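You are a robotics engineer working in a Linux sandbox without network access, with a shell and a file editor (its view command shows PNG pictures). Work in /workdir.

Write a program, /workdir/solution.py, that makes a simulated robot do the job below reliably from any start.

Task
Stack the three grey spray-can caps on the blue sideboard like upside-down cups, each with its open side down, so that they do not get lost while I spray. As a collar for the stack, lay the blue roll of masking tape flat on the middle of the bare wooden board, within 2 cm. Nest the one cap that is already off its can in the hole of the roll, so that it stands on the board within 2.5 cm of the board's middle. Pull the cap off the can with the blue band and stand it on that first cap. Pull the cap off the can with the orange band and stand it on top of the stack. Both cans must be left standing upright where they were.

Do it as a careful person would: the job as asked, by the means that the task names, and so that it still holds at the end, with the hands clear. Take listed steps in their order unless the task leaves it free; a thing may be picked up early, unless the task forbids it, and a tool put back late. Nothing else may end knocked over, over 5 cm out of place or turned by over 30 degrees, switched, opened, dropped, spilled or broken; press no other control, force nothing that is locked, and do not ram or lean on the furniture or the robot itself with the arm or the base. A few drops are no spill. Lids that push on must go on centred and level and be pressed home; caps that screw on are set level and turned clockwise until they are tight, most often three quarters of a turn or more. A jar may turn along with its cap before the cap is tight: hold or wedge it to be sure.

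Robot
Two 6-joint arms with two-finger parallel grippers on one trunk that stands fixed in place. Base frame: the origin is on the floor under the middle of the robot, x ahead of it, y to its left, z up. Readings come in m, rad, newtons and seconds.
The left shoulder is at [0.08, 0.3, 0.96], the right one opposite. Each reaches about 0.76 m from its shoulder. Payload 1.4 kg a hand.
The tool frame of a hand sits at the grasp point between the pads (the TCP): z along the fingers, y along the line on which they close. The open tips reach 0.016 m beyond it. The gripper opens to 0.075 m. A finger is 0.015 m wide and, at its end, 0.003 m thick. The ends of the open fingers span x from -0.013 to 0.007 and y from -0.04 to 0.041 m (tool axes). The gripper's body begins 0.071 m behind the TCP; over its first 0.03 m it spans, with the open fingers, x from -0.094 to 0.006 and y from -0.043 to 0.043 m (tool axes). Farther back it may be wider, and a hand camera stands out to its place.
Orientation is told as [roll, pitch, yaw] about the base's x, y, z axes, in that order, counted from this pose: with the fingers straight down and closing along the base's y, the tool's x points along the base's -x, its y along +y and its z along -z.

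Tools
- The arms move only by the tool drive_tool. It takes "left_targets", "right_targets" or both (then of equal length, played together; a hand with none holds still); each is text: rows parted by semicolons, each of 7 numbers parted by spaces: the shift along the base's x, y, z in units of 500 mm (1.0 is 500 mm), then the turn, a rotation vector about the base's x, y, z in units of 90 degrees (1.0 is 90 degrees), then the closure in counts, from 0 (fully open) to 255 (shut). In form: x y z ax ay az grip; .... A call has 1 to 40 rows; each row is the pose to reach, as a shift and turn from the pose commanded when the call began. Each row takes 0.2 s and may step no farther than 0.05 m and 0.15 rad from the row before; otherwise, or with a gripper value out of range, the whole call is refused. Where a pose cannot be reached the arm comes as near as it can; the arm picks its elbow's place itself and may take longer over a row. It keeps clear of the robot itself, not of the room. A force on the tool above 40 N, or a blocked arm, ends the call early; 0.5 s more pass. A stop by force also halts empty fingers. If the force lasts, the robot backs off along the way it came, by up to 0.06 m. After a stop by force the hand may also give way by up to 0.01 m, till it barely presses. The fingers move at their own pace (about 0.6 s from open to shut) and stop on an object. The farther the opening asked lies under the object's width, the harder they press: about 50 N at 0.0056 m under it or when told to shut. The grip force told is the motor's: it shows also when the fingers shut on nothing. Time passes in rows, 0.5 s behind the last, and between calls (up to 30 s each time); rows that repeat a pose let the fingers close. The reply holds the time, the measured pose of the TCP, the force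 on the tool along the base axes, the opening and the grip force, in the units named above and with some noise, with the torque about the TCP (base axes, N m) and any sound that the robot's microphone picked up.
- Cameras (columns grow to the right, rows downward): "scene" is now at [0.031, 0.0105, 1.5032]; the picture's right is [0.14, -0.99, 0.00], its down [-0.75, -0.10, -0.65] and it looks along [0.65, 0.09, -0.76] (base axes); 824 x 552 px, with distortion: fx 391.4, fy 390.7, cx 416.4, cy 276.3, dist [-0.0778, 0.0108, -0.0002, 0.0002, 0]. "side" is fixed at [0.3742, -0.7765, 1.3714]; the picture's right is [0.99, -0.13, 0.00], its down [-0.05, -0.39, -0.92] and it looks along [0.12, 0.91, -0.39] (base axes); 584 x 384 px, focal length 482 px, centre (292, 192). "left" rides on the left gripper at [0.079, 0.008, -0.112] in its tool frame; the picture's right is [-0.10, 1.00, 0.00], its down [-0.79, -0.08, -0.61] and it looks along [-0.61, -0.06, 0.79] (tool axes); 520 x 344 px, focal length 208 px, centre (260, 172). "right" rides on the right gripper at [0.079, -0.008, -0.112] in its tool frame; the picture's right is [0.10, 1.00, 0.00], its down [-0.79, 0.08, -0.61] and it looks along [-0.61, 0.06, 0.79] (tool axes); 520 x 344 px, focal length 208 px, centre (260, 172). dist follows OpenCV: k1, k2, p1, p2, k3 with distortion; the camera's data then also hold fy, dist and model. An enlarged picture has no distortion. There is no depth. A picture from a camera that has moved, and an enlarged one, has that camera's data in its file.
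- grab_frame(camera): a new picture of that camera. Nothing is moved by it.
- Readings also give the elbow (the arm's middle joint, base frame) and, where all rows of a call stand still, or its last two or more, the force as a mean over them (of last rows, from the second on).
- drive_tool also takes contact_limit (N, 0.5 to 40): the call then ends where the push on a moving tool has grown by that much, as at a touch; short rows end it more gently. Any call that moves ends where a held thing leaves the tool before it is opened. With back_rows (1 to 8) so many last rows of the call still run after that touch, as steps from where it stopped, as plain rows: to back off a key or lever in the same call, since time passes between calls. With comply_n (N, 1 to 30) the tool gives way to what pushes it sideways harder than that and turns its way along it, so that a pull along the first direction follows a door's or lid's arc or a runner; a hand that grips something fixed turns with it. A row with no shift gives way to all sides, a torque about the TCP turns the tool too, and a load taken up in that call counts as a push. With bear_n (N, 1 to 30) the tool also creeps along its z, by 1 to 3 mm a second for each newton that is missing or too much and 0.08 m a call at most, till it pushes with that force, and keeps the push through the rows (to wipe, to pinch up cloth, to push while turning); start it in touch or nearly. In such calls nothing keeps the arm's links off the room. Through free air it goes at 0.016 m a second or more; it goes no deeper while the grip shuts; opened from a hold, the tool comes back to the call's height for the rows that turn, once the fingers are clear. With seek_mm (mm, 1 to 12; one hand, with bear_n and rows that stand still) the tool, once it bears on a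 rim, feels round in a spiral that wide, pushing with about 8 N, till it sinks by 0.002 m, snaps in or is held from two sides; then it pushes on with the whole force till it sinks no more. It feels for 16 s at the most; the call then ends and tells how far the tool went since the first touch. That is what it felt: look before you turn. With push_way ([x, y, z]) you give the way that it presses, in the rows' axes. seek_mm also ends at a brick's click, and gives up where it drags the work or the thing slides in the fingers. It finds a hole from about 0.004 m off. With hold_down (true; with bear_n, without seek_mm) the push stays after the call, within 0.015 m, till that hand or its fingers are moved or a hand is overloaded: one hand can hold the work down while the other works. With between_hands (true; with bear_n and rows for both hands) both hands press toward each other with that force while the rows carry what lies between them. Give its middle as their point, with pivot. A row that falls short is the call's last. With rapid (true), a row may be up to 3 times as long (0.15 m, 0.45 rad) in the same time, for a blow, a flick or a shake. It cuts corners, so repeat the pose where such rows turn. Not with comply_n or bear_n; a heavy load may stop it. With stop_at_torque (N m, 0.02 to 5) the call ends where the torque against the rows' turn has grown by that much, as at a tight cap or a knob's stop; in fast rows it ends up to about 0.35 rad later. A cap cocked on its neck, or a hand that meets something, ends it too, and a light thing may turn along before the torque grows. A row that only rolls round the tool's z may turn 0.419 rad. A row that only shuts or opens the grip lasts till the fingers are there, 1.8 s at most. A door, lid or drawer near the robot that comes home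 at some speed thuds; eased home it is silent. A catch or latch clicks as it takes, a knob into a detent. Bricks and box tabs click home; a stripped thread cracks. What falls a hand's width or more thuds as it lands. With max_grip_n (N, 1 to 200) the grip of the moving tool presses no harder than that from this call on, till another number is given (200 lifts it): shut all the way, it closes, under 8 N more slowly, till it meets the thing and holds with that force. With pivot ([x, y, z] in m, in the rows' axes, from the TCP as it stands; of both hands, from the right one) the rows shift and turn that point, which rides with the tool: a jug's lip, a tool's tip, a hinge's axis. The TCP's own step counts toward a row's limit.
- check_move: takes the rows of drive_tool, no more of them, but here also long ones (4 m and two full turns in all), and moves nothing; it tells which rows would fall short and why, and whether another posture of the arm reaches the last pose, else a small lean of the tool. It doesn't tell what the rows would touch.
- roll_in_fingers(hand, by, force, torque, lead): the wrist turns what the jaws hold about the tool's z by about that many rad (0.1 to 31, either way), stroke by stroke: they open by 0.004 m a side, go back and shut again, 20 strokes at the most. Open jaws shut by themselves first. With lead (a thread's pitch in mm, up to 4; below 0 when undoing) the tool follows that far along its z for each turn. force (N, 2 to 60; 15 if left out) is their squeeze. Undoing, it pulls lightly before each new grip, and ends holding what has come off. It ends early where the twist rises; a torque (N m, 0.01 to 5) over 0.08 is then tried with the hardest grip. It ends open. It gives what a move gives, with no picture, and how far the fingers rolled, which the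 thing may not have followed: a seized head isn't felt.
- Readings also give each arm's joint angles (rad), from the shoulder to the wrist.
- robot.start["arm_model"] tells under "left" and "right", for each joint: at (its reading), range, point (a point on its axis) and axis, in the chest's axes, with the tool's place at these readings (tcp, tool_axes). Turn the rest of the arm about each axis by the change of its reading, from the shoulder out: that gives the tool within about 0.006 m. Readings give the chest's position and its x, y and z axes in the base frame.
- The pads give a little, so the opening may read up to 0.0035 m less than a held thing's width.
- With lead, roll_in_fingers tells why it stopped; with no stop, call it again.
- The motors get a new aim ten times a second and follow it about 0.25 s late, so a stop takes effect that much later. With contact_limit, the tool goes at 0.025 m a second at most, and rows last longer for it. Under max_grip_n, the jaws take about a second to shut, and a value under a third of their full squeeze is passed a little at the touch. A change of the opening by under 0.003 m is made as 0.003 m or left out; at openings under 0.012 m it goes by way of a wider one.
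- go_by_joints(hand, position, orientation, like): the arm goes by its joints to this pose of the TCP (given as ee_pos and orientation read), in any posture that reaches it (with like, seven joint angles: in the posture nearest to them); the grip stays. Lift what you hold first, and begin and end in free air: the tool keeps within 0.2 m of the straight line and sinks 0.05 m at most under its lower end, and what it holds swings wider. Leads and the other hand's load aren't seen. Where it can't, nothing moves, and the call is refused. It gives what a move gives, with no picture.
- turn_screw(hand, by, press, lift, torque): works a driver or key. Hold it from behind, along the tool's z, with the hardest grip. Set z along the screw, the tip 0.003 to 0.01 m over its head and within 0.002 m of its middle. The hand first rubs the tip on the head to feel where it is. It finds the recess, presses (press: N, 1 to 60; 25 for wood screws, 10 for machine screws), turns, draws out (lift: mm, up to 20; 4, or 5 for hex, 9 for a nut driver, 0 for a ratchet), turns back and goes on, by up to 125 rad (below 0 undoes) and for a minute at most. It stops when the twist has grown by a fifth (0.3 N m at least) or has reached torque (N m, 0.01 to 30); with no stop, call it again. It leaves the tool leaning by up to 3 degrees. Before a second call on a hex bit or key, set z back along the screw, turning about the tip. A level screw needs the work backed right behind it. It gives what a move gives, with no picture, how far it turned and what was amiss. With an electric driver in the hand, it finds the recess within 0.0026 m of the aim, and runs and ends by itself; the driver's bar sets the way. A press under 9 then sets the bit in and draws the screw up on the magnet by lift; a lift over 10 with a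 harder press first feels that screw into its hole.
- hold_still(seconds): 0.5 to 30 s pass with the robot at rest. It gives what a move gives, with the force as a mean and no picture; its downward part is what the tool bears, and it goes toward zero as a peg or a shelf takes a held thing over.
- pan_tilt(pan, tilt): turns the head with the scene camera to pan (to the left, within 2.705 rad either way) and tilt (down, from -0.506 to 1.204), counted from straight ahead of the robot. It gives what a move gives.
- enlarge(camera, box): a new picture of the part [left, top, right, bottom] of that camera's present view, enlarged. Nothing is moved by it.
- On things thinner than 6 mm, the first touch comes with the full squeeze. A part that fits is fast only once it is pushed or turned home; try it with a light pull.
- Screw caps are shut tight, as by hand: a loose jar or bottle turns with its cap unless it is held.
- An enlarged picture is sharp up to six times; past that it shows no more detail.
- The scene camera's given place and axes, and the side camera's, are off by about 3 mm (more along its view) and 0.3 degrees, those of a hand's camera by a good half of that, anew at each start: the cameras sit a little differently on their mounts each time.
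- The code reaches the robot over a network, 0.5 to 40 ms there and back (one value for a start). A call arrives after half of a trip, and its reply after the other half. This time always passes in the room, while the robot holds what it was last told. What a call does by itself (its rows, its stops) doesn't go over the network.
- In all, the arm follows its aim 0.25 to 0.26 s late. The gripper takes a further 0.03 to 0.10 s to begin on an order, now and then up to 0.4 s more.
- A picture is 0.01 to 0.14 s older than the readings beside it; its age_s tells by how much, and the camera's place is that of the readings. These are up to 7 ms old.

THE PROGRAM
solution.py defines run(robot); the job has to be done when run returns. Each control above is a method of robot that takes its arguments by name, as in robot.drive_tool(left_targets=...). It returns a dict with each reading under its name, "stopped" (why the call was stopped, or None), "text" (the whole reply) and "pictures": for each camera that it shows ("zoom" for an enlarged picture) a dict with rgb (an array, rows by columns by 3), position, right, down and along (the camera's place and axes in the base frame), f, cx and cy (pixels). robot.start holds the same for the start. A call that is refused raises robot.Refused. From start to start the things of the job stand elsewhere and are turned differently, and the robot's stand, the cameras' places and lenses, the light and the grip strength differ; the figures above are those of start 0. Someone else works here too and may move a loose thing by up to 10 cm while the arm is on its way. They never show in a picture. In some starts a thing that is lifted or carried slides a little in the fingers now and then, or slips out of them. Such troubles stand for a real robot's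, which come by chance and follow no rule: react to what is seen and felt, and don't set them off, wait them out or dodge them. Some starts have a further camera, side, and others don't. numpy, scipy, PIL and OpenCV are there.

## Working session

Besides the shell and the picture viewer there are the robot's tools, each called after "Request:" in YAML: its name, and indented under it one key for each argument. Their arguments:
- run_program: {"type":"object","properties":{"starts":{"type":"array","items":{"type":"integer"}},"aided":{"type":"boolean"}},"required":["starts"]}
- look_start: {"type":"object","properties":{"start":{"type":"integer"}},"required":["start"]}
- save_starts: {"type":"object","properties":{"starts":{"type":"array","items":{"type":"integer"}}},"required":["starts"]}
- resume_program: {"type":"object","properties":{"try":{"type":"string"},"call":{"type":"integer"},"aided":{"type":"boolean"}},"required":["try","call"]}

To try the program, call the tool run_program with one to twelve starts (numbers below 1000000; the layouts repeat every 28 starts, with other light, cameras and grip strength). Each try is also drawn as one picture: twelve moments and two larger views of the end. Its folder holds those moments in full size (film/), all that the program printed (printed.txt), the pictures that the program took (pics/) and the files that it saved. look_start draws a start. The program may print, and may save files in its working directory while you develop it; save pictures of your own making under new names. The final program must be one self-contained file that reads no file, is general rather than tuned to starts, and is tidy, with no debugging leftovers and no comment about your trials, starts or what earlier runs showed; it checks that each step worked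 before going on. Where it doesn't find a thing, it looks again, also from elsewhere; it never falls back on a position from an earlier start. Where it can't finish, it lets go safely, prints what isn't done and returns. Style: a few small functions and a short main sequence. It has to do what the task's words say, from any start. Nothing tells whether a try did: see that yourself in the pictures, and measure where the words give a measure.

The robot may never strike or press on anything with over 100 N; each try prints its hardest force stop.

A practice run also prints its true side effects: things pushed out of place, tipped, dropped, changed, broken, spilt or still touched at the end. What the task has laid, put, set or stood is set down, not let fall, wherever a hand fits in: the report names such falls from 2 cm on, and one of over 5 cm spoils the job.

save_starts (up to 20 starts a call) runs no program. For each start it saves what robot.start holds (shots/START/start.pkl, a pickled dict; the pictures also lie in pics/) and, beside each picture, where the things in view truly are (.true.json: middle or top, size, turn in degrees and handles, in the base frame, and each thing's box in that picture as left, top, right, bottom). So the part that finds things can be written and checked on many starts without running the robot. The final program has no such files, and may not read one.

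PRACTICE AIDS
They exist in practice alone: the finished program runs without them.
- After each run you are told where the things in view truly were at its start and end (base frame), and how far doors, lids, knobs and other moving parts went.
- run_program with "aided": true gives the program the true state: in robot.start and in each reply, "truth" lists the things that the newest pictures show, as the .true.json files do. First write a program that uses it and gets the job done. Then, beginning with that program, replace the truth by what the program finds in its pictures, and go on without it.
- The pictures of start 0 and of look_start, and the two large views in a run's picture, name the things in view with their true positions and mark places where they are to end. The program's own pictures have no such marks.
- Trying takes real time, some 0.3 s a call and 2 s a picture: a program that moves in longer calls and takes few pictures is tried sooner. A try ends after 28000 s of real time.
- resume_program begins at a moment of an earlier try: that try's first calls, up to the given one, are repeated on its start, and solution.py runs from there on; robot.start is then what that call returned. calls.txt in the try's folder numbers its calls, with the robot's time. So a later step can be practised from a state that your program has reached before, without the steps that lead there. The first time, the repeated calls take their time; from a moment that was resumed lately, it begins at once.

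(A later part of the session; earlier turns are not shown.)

View /tmp/end043.png

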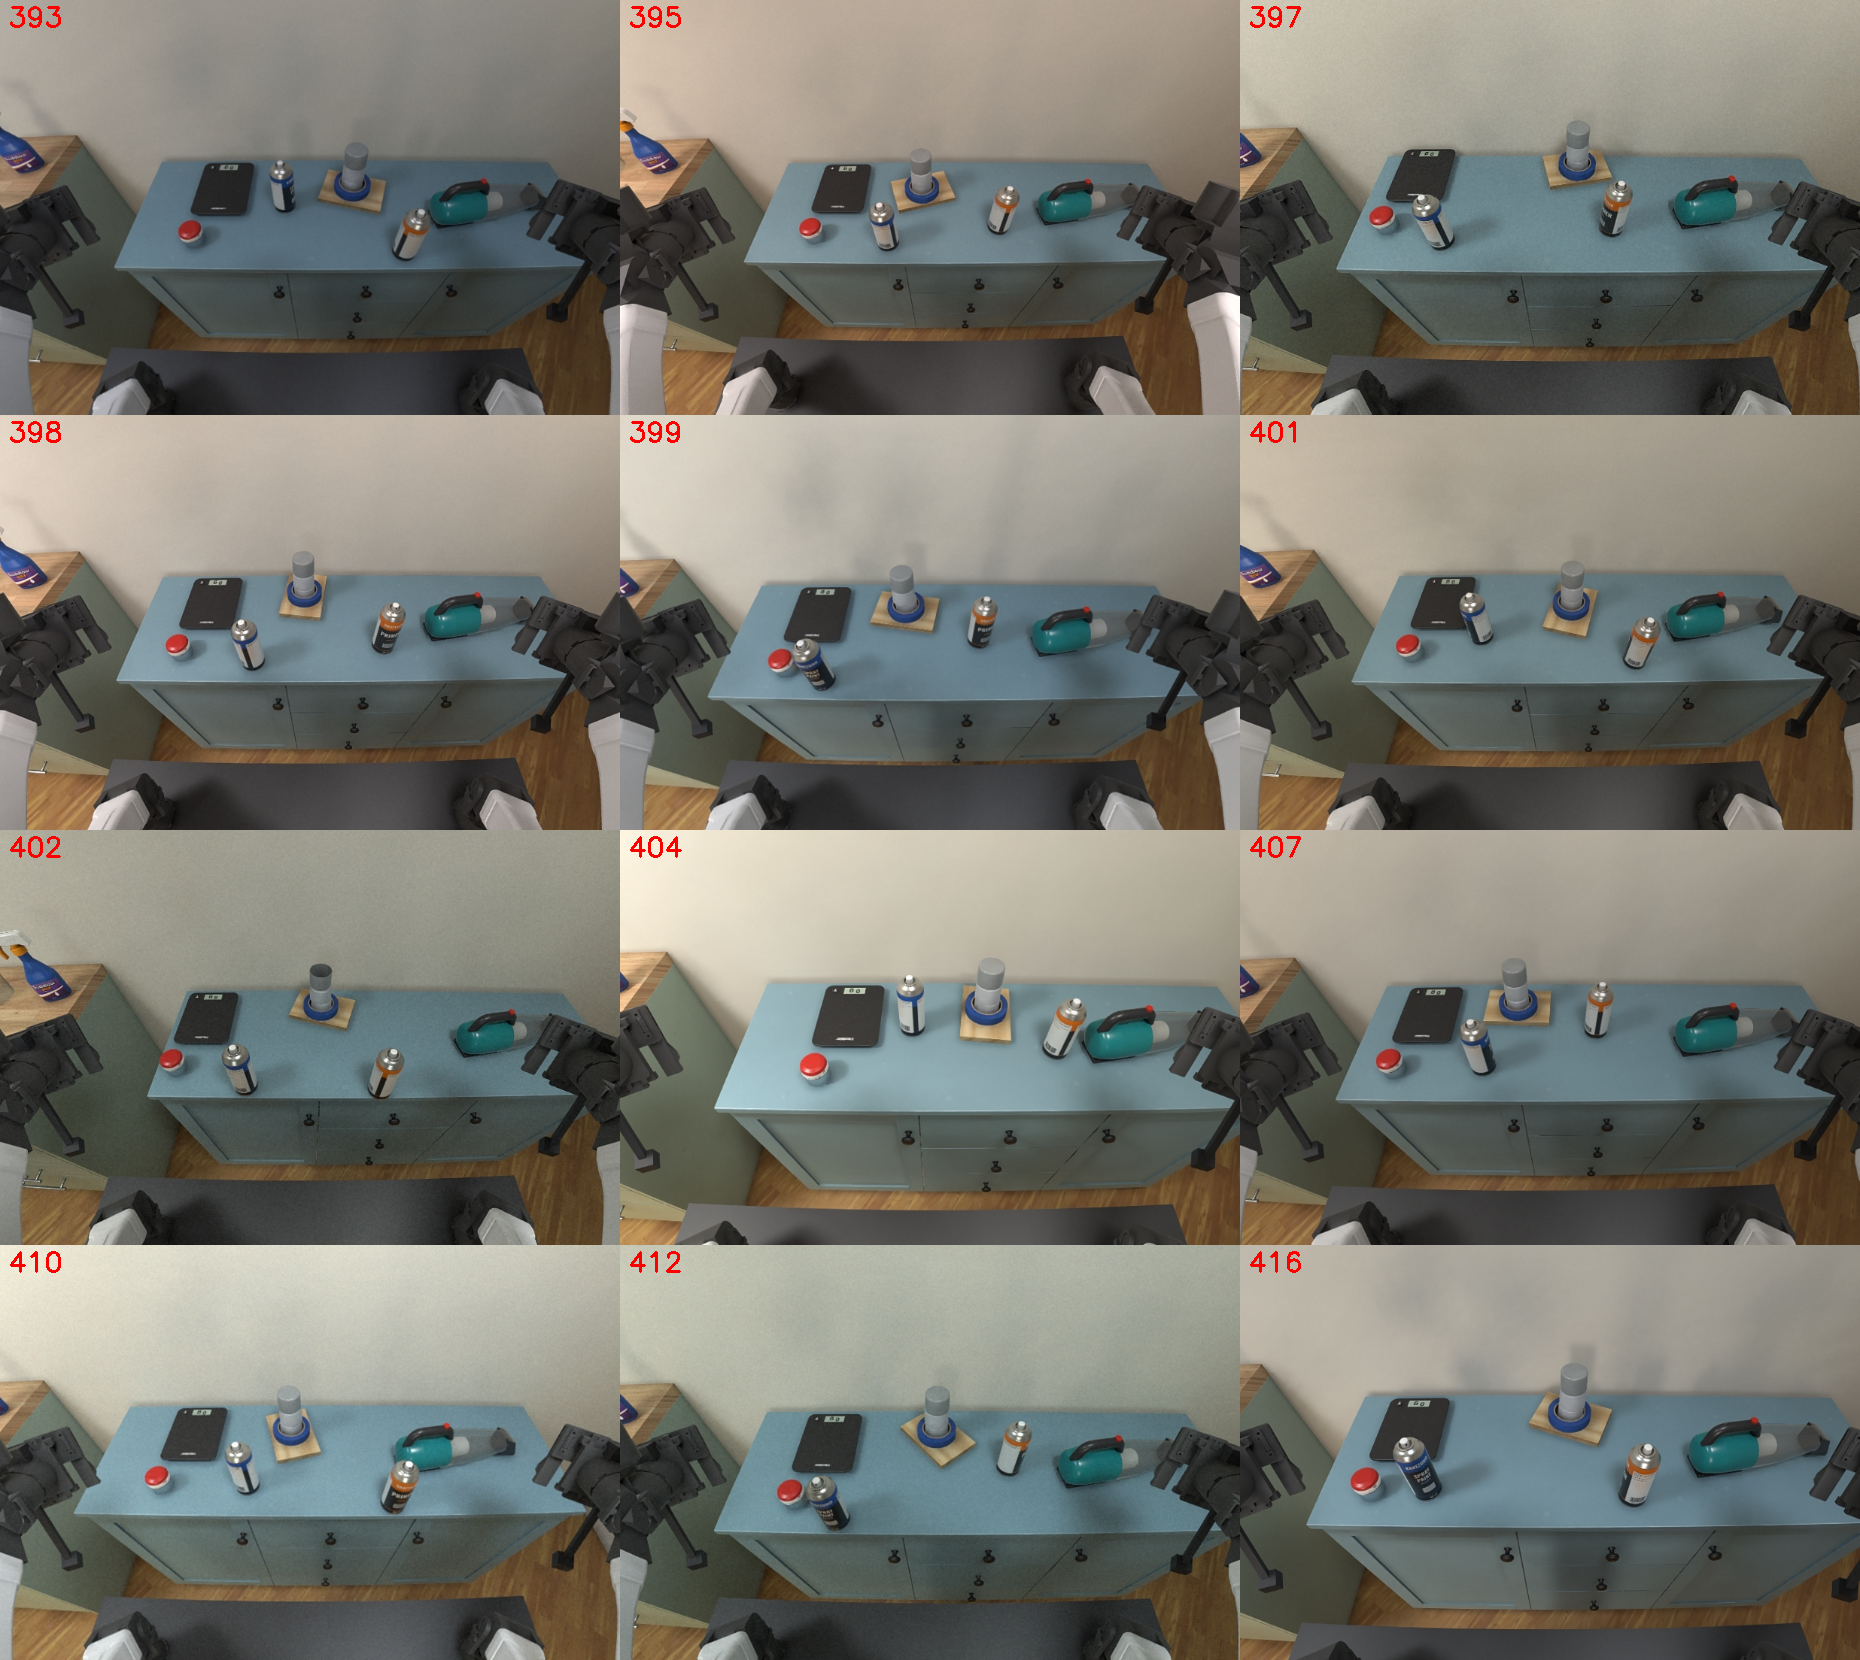

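View /workdir/runs/043_start402/film.png

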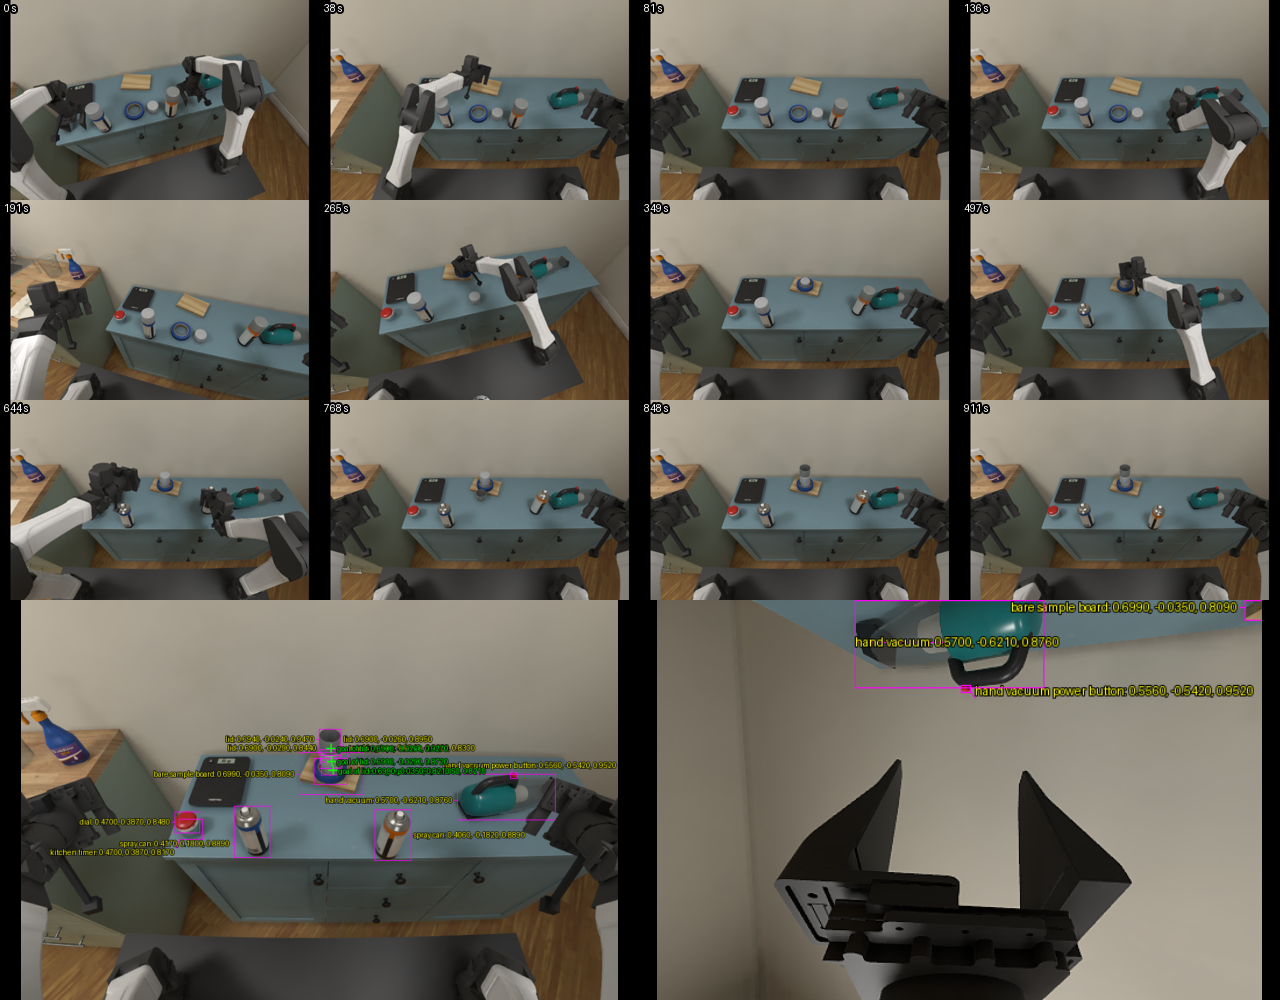

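```bash
cd /workdir; head -5 runs/043_start402/calls.txt | cut -c1-220; grep -n -i -E "left the tool|stopped" runs/043_start402/calls.txt | cut -c1-220; wc -l runs/043_start402/calls.txt; ls runs/043_start402/pics/*.png | xargs -n1 basename | tr '\n' ' '
```

```text
1 3.6 s drive_tool
2 3.6 s grab_frame
3 4.0 s grab_frame
4 5.3 s pan_tilt
5 5.3 s grab_frame
712 runs/043_start402/calls.txt
000_left.png 000_right.png 000_scene.png 000_side.png 002_left.png 003_right.png 006_scene.png 007_zoom.png 008_zoom.png 009_zoom.png 010_zoom.png 011_zoom.png 012_zoom.png 015_left.png 018_left.png 021_left.png 024_left.png 029_right.png 032_right.png 035_right.png 038_right.png 042_scene.png 043_zoom.png 044_zoom.png 045_zoom.png 046_zoom.png 047_zoom.png 048_zoom.png 050_scene.png 051_zoom.png 052_zoom.png 053_zoom.png 054_zoom.png 055_zoom.png 056_zoom.png 059_right.png 063_right.png 068_right.png 104_scene.png 105_zoom.png 106_zoom.png 107_zoom.png 108_zoom.png 109_zoom.png 110_zoom.png 113_right.png 116_right.png 130_right.png 132_right.png 139_scene.png 140_zoom.png 141_zoom.png 142_zoom.png 143_zoom.png 144_zoom.png 145_zoom.png 148_right.png 158_right.png 161_right.png 164_right.png 172_scene.png 173_zoom.png 174_zoom.png 175_zoom.png 176_zoom.png 177_zoom.png 178_zoom.png 181_right.png 188_right.png 192_right.png 194_right.png 197_right.png 200_right.png 201_right.png 204_right.png 205_right.png 219_scene.png 220_zoom.png 221_zoom.png 222_zoom.png 223_zoom.png 224_zoom.png 225_zoom.png 227_right.png 230_right.png 236_right.png 239_right.png 241_right.png 244_right.png 246_right.png 247_right.png 251_right.png 252_right.png 266_right.png 267_right.png 269_right.png 270_right.png 287_scene.png 288_zoom.png 289_zoom.png 290_zoom.png 291_zoom.png 292_zoom.png 295_left.png 300_left.png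 302_left.png 333_right.png 336_right.png 341_right.png 343_right.png 346_right.png 356_right.png 389_right.png 390_right.png 393_right.png 394_right.png 402_right.png 403_right.png 411_scene.png 412_zoom.png 413_zoom.png 414_zoom.png 415_zoom.png 416_zoom.png 419_right.png 422_right.png 425_right.png 460_left.png 467_left.png 471_left.png 477_left.png 479_left.png 490_left.png 521_left.png 522_left.png 529_left.png 530_left.png 534_left.png 535_left.png 539_left.png 540_left.png 547_left.png 548_left.png 555_left.png 556_left.png 567_left.png 568_left.png 585_scene.png 586_zoom.png 587_zoom.png 588_zoom.png 589_zoom.png 590_zoom.png 591_zoom.png 593_right.png 596_right.png 606_right.png 609_right.png 619_scene.png 620_zoom.png 621_zoom.png 622_zoom.png 623_zoom.png 624_zoom.png 625_zoom.png 627_right.png 634_right.png 644_right.png 651_right.png 656_right.png 659_right.png 661_right.png 664_right.png 667_right.png 668_right.png 671_right.png 672_right.png 682_right.png 683_right.png 703_scene.png 704_zoom.png 705_zoom.png 706_zoom.png 707_zoom.png 708_zoom.png 710_right.png 713_right.png 718_right.png 752_scene.png 753_zoom.png 754_zoom.png 755_zoom.png 756_zoom.png 757_zoom.png 
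```

```bash
cd /workdir; python3 - <<'E'
import glob,cv2,numpy as np
d='runs/043_start402/pics/'
names=['521_left','534_left','547_left','555_left','567_left','585_scene','593_right','596_right','606_right','609_right','619_scene','627_right','634_right','644_right','651_right','656_right','661_right','664_right','682_right','703_scene']
ims=[]
for n in names:
    im=cv2.imread(d+n+'.png')
    if 'scene' in n: im=im[130:400,230:640]
    im=cv2.resize(im,(460,304)); cv2.putText(im,n,(8,22),0,0.7,(0,0,255),2); ims.append(im)
cv2.imwrite('/tmp/m402.png',np.vstack([np.hstack(ims[i:i+4]) for i in range(0,20,4)]))
ims=[]
for n in range(753,758):
    im=cv2.imread(d+'%d_zoom.png'%n); print(im.shape); ims.append(cv2.resize(im,(600,400)))
ims.append(ims[-1]*0)
cv2.imwrite('/tmp/z402.png',np.vstack([np.hstack(ims[:3]),np.hstack(ims[3:])]))
E
ls parts; wc -l parts/*; cat build.sh; ls
```

```text
(549, 824, 3)
(549, 824, 3)
(549, 824, 3)
(549, 824, 3)
(549, 824, 3)
a_geo.py
b_vision.py
c_survey.py
d_arm.py
e_plan.py
f_job.py
   98 parts/a_geo.py
  230 parts/b_vision.py
  255 parts/c_survey.py
  292 parts/d_arm.py
  126 parts/e_plan.py
  419 parts/f_job.py
 1420 total
#!/bin/bash
cd /workdir
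python3 - <<'PY'
import glob
head='"""Stacks three spray-can caps in a roll of tape on the wooden board, with two soft arms guided by their cameras."""\n'
open('solution.py','w').write(head+'\n'.join(open(f).read().rstrip('\n')+'\n' for f in sorted(glob.glob('parts/*.py'))))
PY
python3 -c "import solution" && wc -l solution.py && awk 'length>120' solution.py | wc -l
__pycache__
build.sh
camerr.pkl
ctl.py
dev.py
dev2.py
e1.py
e2.py
e3.py
e4.py
ed.py
geo0.py
good_034.py
good_037.py
good_042.py
good_043.py
harness.py
kin.py
lg.sh
lib_truth.py
mont.py
parts
parts_v1
parts_v2
parts_v3
parts_v4
parts_v5
pics
runs
shots
solution.py
start0
stub_cal.py
stub_look.py
stub_main.py
t1.py
t10.py
t11.py
t12.py
t12b.py
t13.py
t14.py
t15.py
t16.py
t17.py
t18.py
t19.py
t2.py
t20.py
t21.py
t22.py
t23.py
t24.py
t25.py
t26.py
t27.py
t28.py
t29.py
t3.py
t30.py
t31.py
t32.py
t4.py
t5.py
t6.py
t7.py
t8.py
t9.py
vis0.py
```

View /tmp/m402.png

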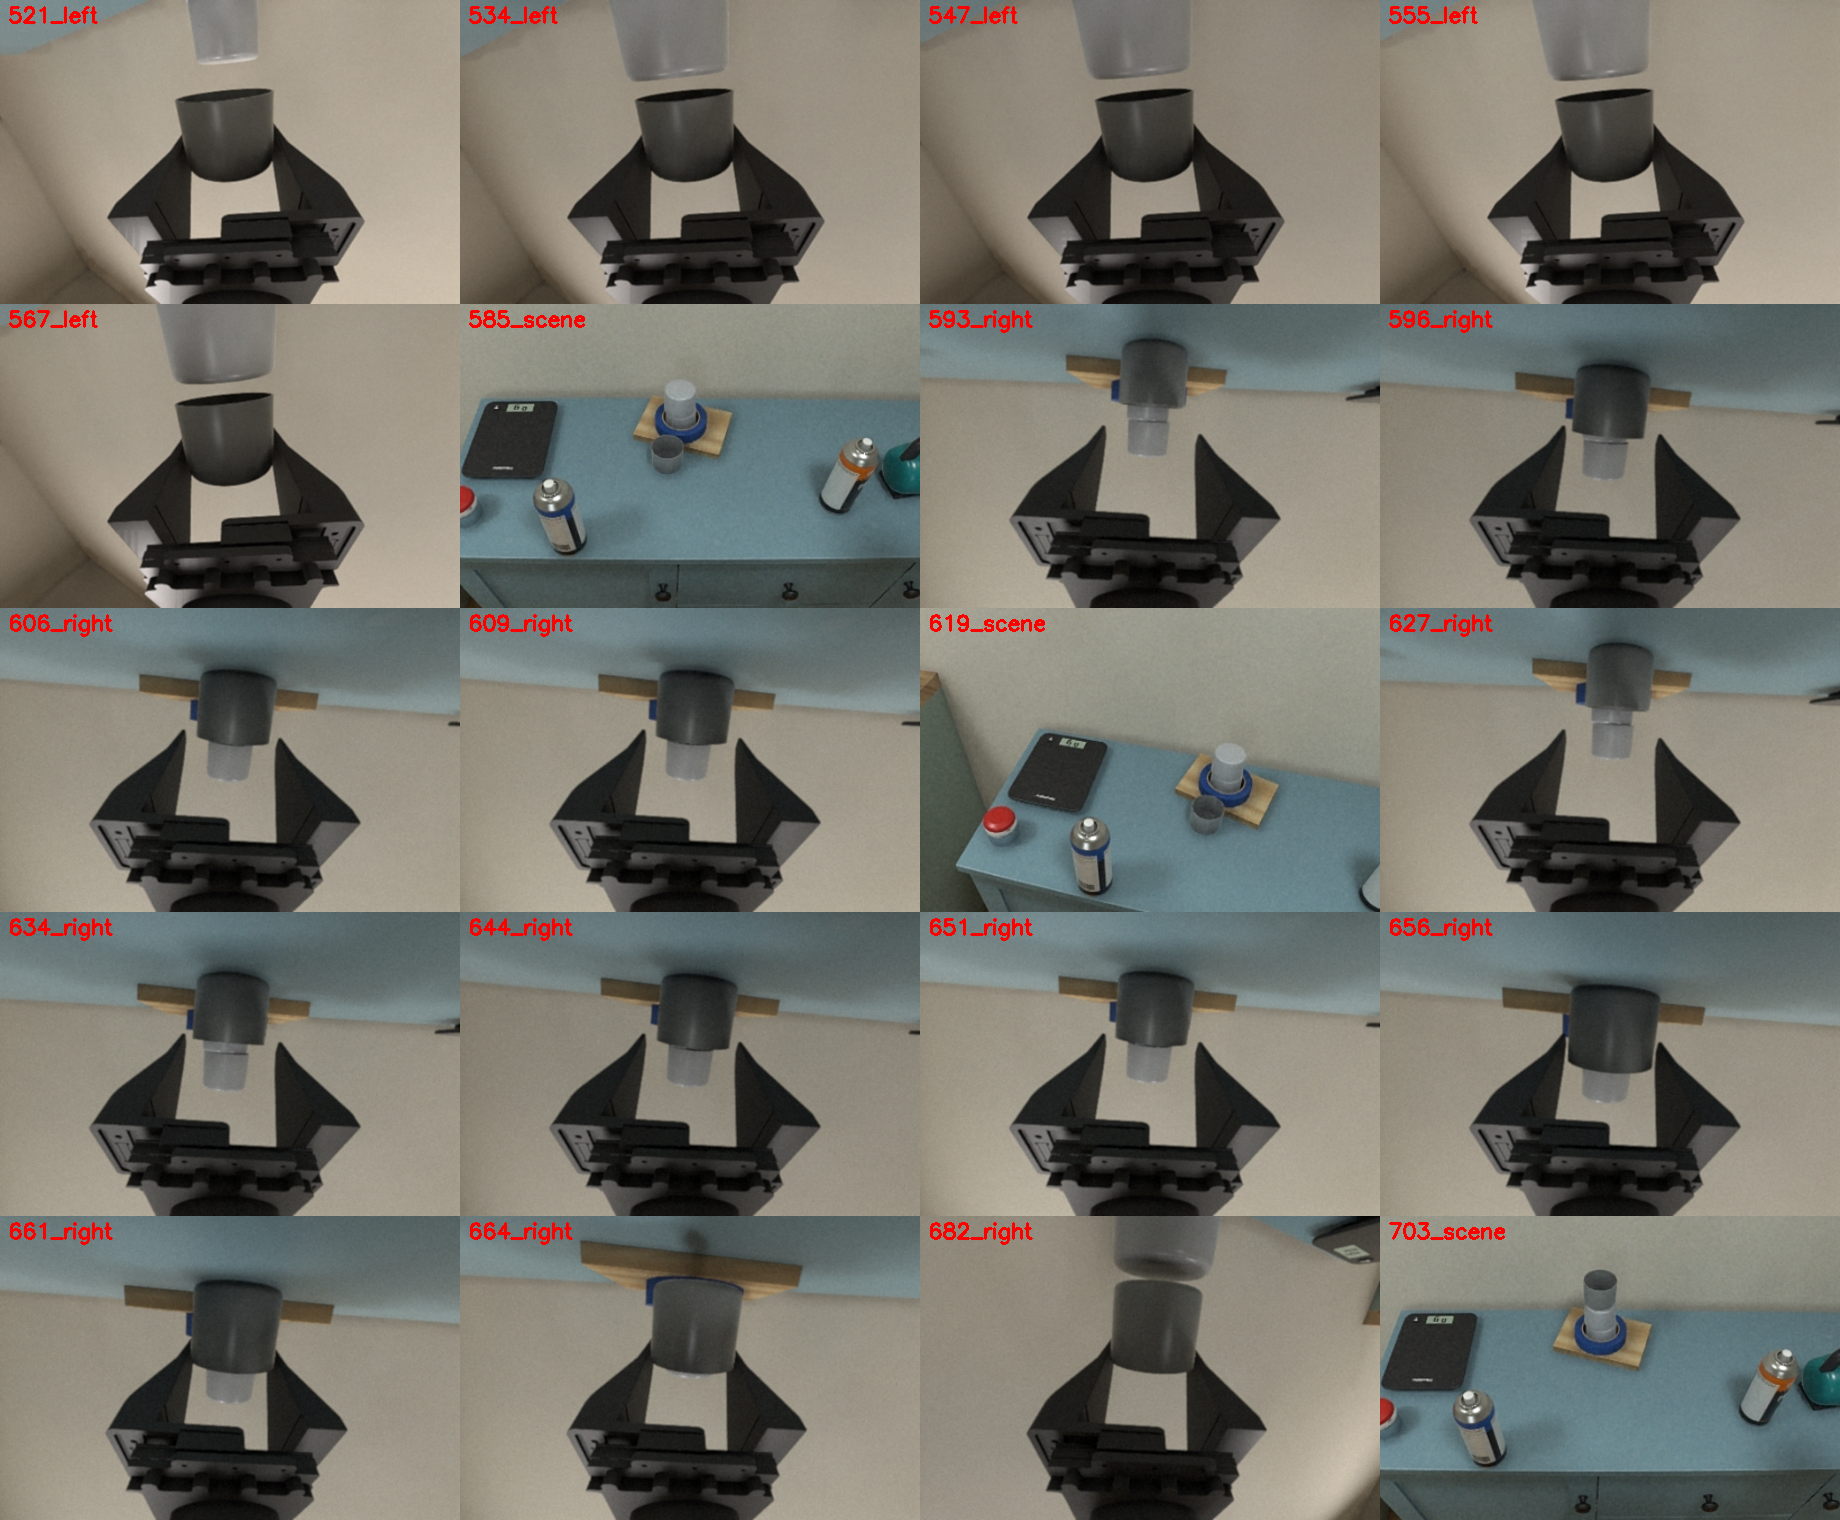

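View /tmp/z402.png

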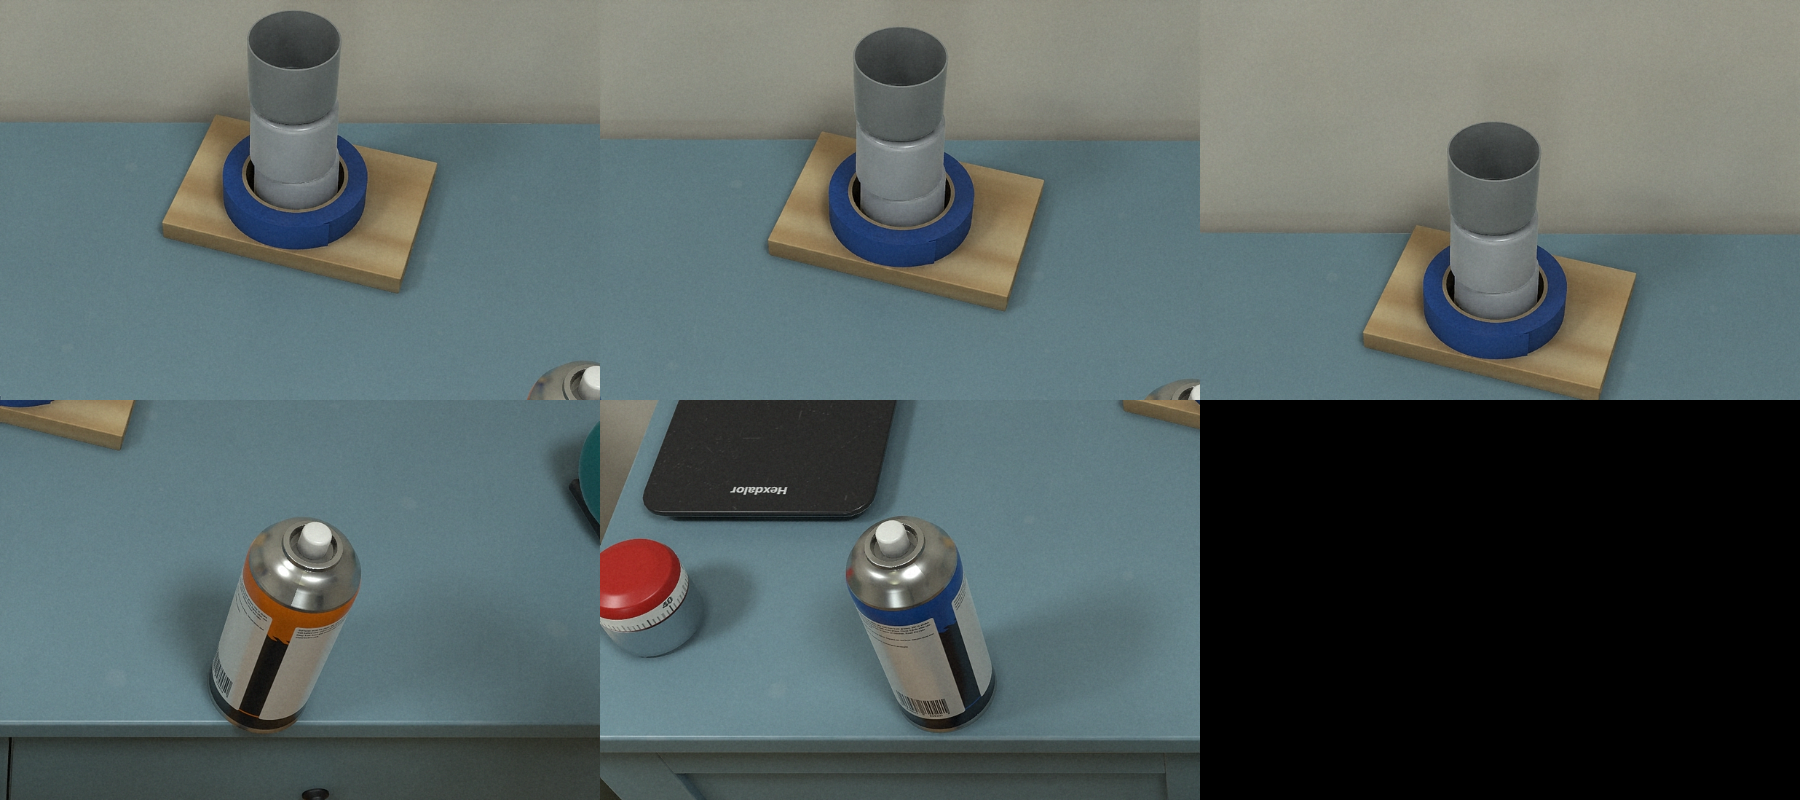

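```bash
cd /workdir; cp -r parts parts_v6; cat parts/a_geo.py parts/b_vision.py
```

```text
from contextlib import suppress
from itertools import product

import cv2
import numpy as np
from scipy.spatial.transform import Rotation

UP = np.array([0.0, 0.0, 1.0])
TABLE = 0.80
CAP_R, CAP_H = 0.033, 0.0512
CAN_RIM, CAN_H = 0.1474, 0.179
TAPE_R, TAPE_H = 0.056, 0.025
BOARD_HALF, BOARD_H = np.array([0.095, 0.065]), 0.018
OPEN = 0.075


class Trouble(Exception):
    """A step did not go as planned."""


# ---------------------------------------------------------------- geometry

def norm(v):
    return np.linalg.norm(v, axis=-1)


def unit(v):
    return v / np.maximum(norm(v), 1e-9)[..., None]


def dot(a, b):
    return (a * b).sum(-1, keepdims=True)


def flat(v):
    return v * np.array([1.0, 1.0, 0.0])


def clipped(v, most):
    return unit(v) * min(norm(v), most)


def turn(vector):
    return Rotation.from_rotvec(vector.reshape(-1, 3)).as_matrix().reshape(vector.shape + (3,))


def rotvec(matrix):
    return Rotation.from_matrix(matrix).as_rotvec()


def swing(a, b):
    """The least turn that takes the direction a to b."""
    axis = np.cross(a, b)
    return turn(unit(axis) * np.arctan2(norm(axis), a @ b))


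def tool_axes(yaw, tilt):
    """Tool axes (columns): fingers close level, point along yaw, raised from straight down by tilt."""
    yaw, tilt = np.broadcast_arrays(yaw, tilt)
    c, s, ct, st = np.cos(yaw), np.sin(yaw), np.cos(tilt), np.sin(tilt)
    return np.stack([np.stack([-c * ct, -s * ct, -st], -1), np.stack([-s, c, 0 * c], -1),
                     np.stack([c * st, s * st, -ct], -1)], -1)


class Pose:
    """A place and three axes; the arrays may hold many poses."""

    def __init__(self, p=(0, 0, 0), R=np.eye(3)):
        self.p, self.R = np.asarray(p, float), R

    def __mul__(self, other):
        return Pose(self.p + (self.R @ other.p[..., None])[..., 0], self.R @ other.R)

    def __add__(self, shift):
        return Pose(self.p + shift, self.R)

    def __getitem__(self, i):
        return Pose(self.p[i], self.R[i])

    def inverse(self):
        return Pose(-self.R.T @ self.p, self.R.T)

    def apply(self, points):
        return self.p[..., None, :] + points @ np.swapaxes(self.R, -1, -2)

    def toward(self, other, shares):
        shares = np.asarray(shares)[:, None]
        return Pose(self.p + shares * (other.p - self.p), turn(shares * rotvec(other.R @ self.R.T)) @ self.R)


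def ring(radius, height, n=72):
    a = np.arange(n) * 2 * np.pi / n
    return np.c_[radius * np.cos(a), radius * np.sin(a), np.full(n, height)]


def lathe(profile):
    return np.vstack([ring(radius, height) for radius, height in profile])


# ---------------------------------------------------------------- seeing

class Shape:
    """A convex body over its foot, with circles round its side (belts) and on its top (crowns), or a set of wires.

    Only what lies between the heights shown counts; collar is where the roll lies round or under a cap."""

    def __init__(self, hull, belts=(), crowns=(), wires=(), shown=(-1, 1), collar=None):
        self.hull, self.belts, self.crowns, self.wires = hull, belts, crowns, wires
        self.shown, self.collar = shown, collar
        self.radius, self.height = norm(hull[:, :2]).max(), hull[:, 2].max()
        self.middle = np.clip(shown, 0, self.height).mean() * UP

    def post(self, foot):
        """The body as an upright cylinder: x, y, radius and top."""
        return np.array([[*foot[:2], self.radius, foot[2] + self.height]])

    def bottom(self, pose):
        return pose.apply(self.hull)[:, 2].min()

    def hides(self, points, eye):
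        """Which points lie in or behind the body, taken as a round post; all are counted from its foot."""
        rays = points - eye
        enter = np.maximum((self.height - eye[2]) / np.minimum(rays[:, 2:], -1e-6), 0)
        nearest = np.clip(-dot(flat(rays), eye) / dot(flat(rays), rays), enter, 1)
        return (enter[:, 0] < 1) & (norm(flat(eye + nearest * rays)) < self.radius + 0.002)


CAP_PROFILE = [(0.0327, 0)] + [(0.0276 + 0.0046 * np.cos(a), CAP_H - 0.0046 * (1 - np.sin(a)))
                               for a in np.radians([0, 30, 60, 90])]
CAP = Shape(lathe(CAP_PROFILE))
CAP_TOP = Shape(CAP.hull, shown=(0.012, 1))
CAN = Shape(lathe([(0.0325, 0)] + [(r, z + CAN_RIM) for r, z in CAP_PROFILE]), belts=[(0.0327, CAN_RIM)])
BARE_CAN = Shape(lathe([(0.0325, 0), (0.0325, CAN_RIM), (0.008, CAN_H)]))
CAN_BODY = Shape(CAN.hull, shown=(-1, CAN_RIM - 0.004))
CAN_TOP = Shape(CAN.hull, CAN.belts, shown=(CAN_RIM - 0.01, 1))
BARE_TOP = Shape(lathe([(0.0325, 0), (0.0325, CAN_RIM)]), shown=(CAN_RIM - 0.05, 1))
CANS = (CAN, BARE_CAN)
TAPE = Shape(lathe([(TAPE_R, 0), (TAPE_R, TAPE_H)]), crowns=[(0.041, TAPE_H)])
BOARD = Shape(np.array([[*(BOARD_HALF * (x, y)), z] for x in (-1, 1) for y in (-1, 1) for z in (0, BOARD_H)]))
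FINGER_EDGES = [[(-0.0371, 0, -0.03), (-0.0135, 0, 0.006)], [(0.0075, 0.0019, 0.013), (0.0075, 0.0053, -0.006)],
                [(0.0075, 0.0077, -0.016), (0.0075, 0.0178, -0.04)]]
FINGER_WIRES = [np.add(edge, [0, OPEN / 2, 0]) * [1, way, 1] for edge in FINGER_EDGES for way in (-1, 1)]
FINGERS = Shape(np.vstack(FINGER_WIRES), wires=FINGER_WIRES)


class View:
    """A picture with its camera; moved is a known correction of the camera's place."""

    def __init__(self, reply, moved=Pose()):
        picture, = reply["pictures"].values()
        axes = np.array([picture["right"], picture["down"], picture["along"]], float).T
        self.camera = moved * Pose(picture["position"], axes)
        self.f = np.array([picture["f"], picture.get("fy", picture["f"])])
        self.centre = np.array([picture["cx"], picture["cy"]])
        self.dist = picture.get("dist", np.zeros(5))
        self.rgb = np.asarray(picture["rgb"])
        self.size = np.array(self.rgb.shape[1::-1])
        lab = cv2.cvtColor(self.rgb.astype(np.float32) / 255, cv2.COLOR_RGB2Lab)
        self.lab = cv2.GaussianBlur(lab * np.float32([1, 2, 2]), (0, 0), 1.0)
        self.screens = []

    def project(self, points):
        d = (points - self.camera.p) @ self.camera.R
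        q = np.clip(d[..., :2] / np.maximum(d[..., 2:], 0.01), -4, 4)
        r2 = np.minimum(dot(q, q), 2.5)
        return q * (1 + self.dist[0] * r2 + self.dist[1] * r2 ** 2) * self.f + self.centre

    def read(self, image, pixels):
        """Values of an image of this view's size at any array of pixels."""
        at = (pixels - 0.5).astype(np.float32).reshape(-1, pixels.shape[-2], 2)
        values = np.concatenate([cv2.remap(image, at[i:i + 30000], None, cv2.INTER_LINEAR,
                                           borderMode=cv2.BORDER_REPLICATE) for i in range(0, len(at), 30000)])
        return values.reshape(pixels.shape[:-1] + image.shape[2:])

    def lightness(self, points):
        return np.median(self.read(self.lab, self.project(points))[:, 0])

    def silhouette(self, points, grow=2):
        mask = np.zeros(self.rgb.shape[:2], np.uint8)
        cv2.fillConvexPoly(mask, cv2.convexHull(self.project(points).astype(np.int32)), 1)
        return cv2.dilate(mask, np.ones((2 * grow + 1,) * 2, np.uint8))

    def screen(self, corners, covers=lambda points: True):
        """Notes a convex body that hides what it overlaps in the picture."""
        mask = self.silhouette(corners)
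        self.screens.append(lambda points: (self.read(mask, self.project(points)) > 0) & covers(points))

    def screen_by(self, shape, pose):
        """Notes an upright round thing, which hides what lies in it or behind it."""
        self.screens.append(lambda points: shape.hides(points - pose.p, self.camera.p - pose.p))

    def shows(self, points):
        pixels = self.project(points)
        seen = ((pixels > 4) & (pixels < self.size - 4)).all(-1)
        for hides in self.screens:
            seen &= ~hides(points)
        return seen

    def grain(self):
        """The direction of edges as cosine and sine of twice the angle; short where there is no edge."""
        gx, gy = (cv2.Sobel(self.lab, -1, *order) / 8 for order in ((1, 0), (0, 1)))
        xx, yy, xy = (cv2.GaussianBlur((a * b).sum(2), (0, 0), 0.8) for a, b in ((gx, gx), (gy, gy), (gx, gy)))
        return np.dstack([xx - yy, 2 * xy]) / (xx + yy + 1.0)[..., None]


def resample(view, pose, loop, step):
    """Evenly spaced points on a closed line of a body, with the line's normals in the picture."""
    loop = np.vstack([loop, loop[:1]])
    pixels = view.project(pose.apply(loop))
    length = np.r_[0, np.cumsum(norm(np.diff(pixels, axis=0)) + 1e-9)]
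    at = np.arange(step / 2, length[-1], step)
    i = np.searchsorted(length, at) - 1
    depth = np.maximum((pose.apply(loop) - view.camera.p) @ view.camera.R[:, 2], 0.01)
    a, b = (length[i + 1] - at) / depth[i], (at - length[i]) / depth[i + 1]
    points = (a[:, None] * loop[i] + b[:, None] * loop[i + 1]) / (a + b)[:, None]
    return points, unit(pixels[i + 1] - pixels[i])[:, ::-1] * [1, -1]


def outline(view, shape, pose, step=3):
    """The points of a body at which the view should show an edge, and the edge's normals."""
    eye = pose.inverse().apply(view.camera.p[None])[0]
    order = cv2.convexHull(view.project(pose.apply(shape.hull)).astype(np.float32), returnPoints=False)[:, 0]
    parts = [resample(view, pose, loop, step) for loop in shape.wires or [shape.hull[order]]]
    parts += [resample(view, pose, ring(r, z), step) for r, z in shape.crowns if eye[2] > z + 0.01]
    for r, z in shape.belts:
        points, normals = resample(view, pose, ring(r, z), step)
        near = points[:, :2] @ eye[:2] > 1.5 * r * r
        parts.append((points[near], normals[near]))
    points, normals = (np.vstack(part) for part in zip(*parts))
    seen = view.shows(pose.apply(points)) & (points[:, 2] > shape.shown[0]) & (points[:, 2] < shape.shown[1])
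    if shape.collar is None:
        return points[seen], normals[seen]
    seen &= ~TAPE.hides(points - shape.collar, eye - shape.collar)
    more, more_normals = outline(view, TAPE, pose * Pose(shape.collar), step)
    clear = ~shape.hides(more + shape.collar, eye)
    return np.vstack([points[seen], more[clear] + shape.collar]), np.vstack([normals[seen], more_normals[clear]])


def doubled(normals):
    return np.c_[normals[:, 0] ** 2 - normals[:, 1] ** 2, 2 * normals[:, 0] * normals[:, 1]]


def find_edges(view, pixels, normals, reach):
    """How far along each normal the best edge lies, and how strong it is."""
    s = np.arange(-reach - 1, reach + 1.01, 0.5)
    colours = view.read(view.lab, pixels[:, None] + s[:, None] * normals[:, None])
    slope, s = norm(colours[:, 4:] - colours[:, :-4]), s[2:-2]
    peak = np.zeros_like(slope)
    peak[:, 1:-1] = (slope[:, 1:-1] >= slope[:, :-2]) & (slope[:, 1:-1] >= slope[:, 2:])
    worth = peak * slope / (slope + 4) * np.exp(-(s / reach) ** 2)
    k, i = np.clip(worth.argmax(1), 1, len(s) - 2), np.arange(len(pixels))
    a, b, c = slope[i, k - 1], slope[i, k], slope[i, k + 1]
    return s[k] + 0.25 * np.clip((a - c) / np.minimum(a - 2 * b + c, -1e-6), -2, 2), b * peak[i, k]


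def nudge(shape, pose, change):
    """The pose after a shift and a turn about the body's middle."""
    R = turn(change[3:]) @ pose.R
    return Pose(pose.p + change[:3] + (pose.R - R) @ shape.middle, R)


def refine(view, shape, guess, doubt, shift):
    """Draws the shifted outline onto the nearest edges; doubt is how unsure each of the six freedoms is."""
    change = np.r_[shift, 0, 0, 0] / doubt
    for reach in (6, 5, 4, 3, 3, 2, 2):
        points, normals = outline(view, shape, nudge(shape, guess, change * doubt))
        if len(points) < 20:
            break

        def along_normals(x):
            return dot(view.project(nudge(shape, guess, x * doubt).apply(points)), normals)[:, 0]

        pixels = view.project(nudge(shape, guess, change * doubt).apply(points))
        gaps, strength = find_edges(view, pixels, normals, reach)
        J = np.array([(along_normals(change + 0.01 * e) - along_normals(change)) / 0.01 for e in np.eye(6)]).T
        step = np.zeros(6)
        for _ in range(4):
            weight = strength ** 2 / (strength ** 2 + 6) / (1 + ((gaps - J @ step) / (reach / 4)) ** 2)
            step = np.linalg.solve(J.T @ (J * weight[:, None]) + np.eye(6), J.T @ (weight * gaps) - change)
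        change += step
    return nudge(shape, guess, change * doubt)


def agreement(view, shape, pose, grain):
    """The share of the outline that lies on edges of the right direction."""
    points, normals = outline(view, shape, pose)
    if len(points) < 30:
        return 0.0
    pixels = view.project(pose.apply(points))
    gaps, strength = find_edges(view, pixels, normals, 3)
    parallel = dot(view.read(grain, pixels), doubled(normals))[:, 0]
    return np.mean((abs(gaps) < 1.2) & (strength > 1.5) & (parallel > 0.25))


def fit(view, shape, guess, doubt, shifts=np.zeros((1, 3))):
    """The pose of a body near a guess and how well it agrees with the picture; shifts are tried first."""
    def worth(result):
        return result[1] - 4 * norm(result[0].p - guess.p)

    grain = view.grain()
    points, normals = outline(view, shape, guess, step=6)
    if len(points) < 15:
        return guess, 0.0
    points = guess.apply(points).astype(np.float32)
    score = np.concatenate([(view.read(grain, view.project(points + some[:, None])) * doubled(normals)).sum((1, 2))
                            for some in np.array_split(shifts, len(shifts) // 3000 + 1)])
    score = score / len(points) - 2 * norm(shifts)
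    found = []
    for _ in range(4):
        shift = shifts[score.argmax()]
        score[norm(shifts - shift) < 0.006] = -np.inf
        pose = refine(view, shape, guess, np.array(doubt), shift)
        found.append((pose, agreement(view, shape, pose, grain)))
        if worth(found[-1]) > 0.85 or np.isinf(score).all():
            break
    return max(found, key=worth)


def best_fit(fits):
    return max(fits, key=lambda result: result[1])


def lattice(axes, spans, steps):
    """Shifts within a span each way along the given axes."""
    grid = np.meshgrid(*[np.arange(-round(span / step), round(span / step) + 1) * step
                         for span, step in zip(spans, steps)])
    return np.stack(grid, -1).reshape(-1, len(spans)) @ np.array(axes, float)
```

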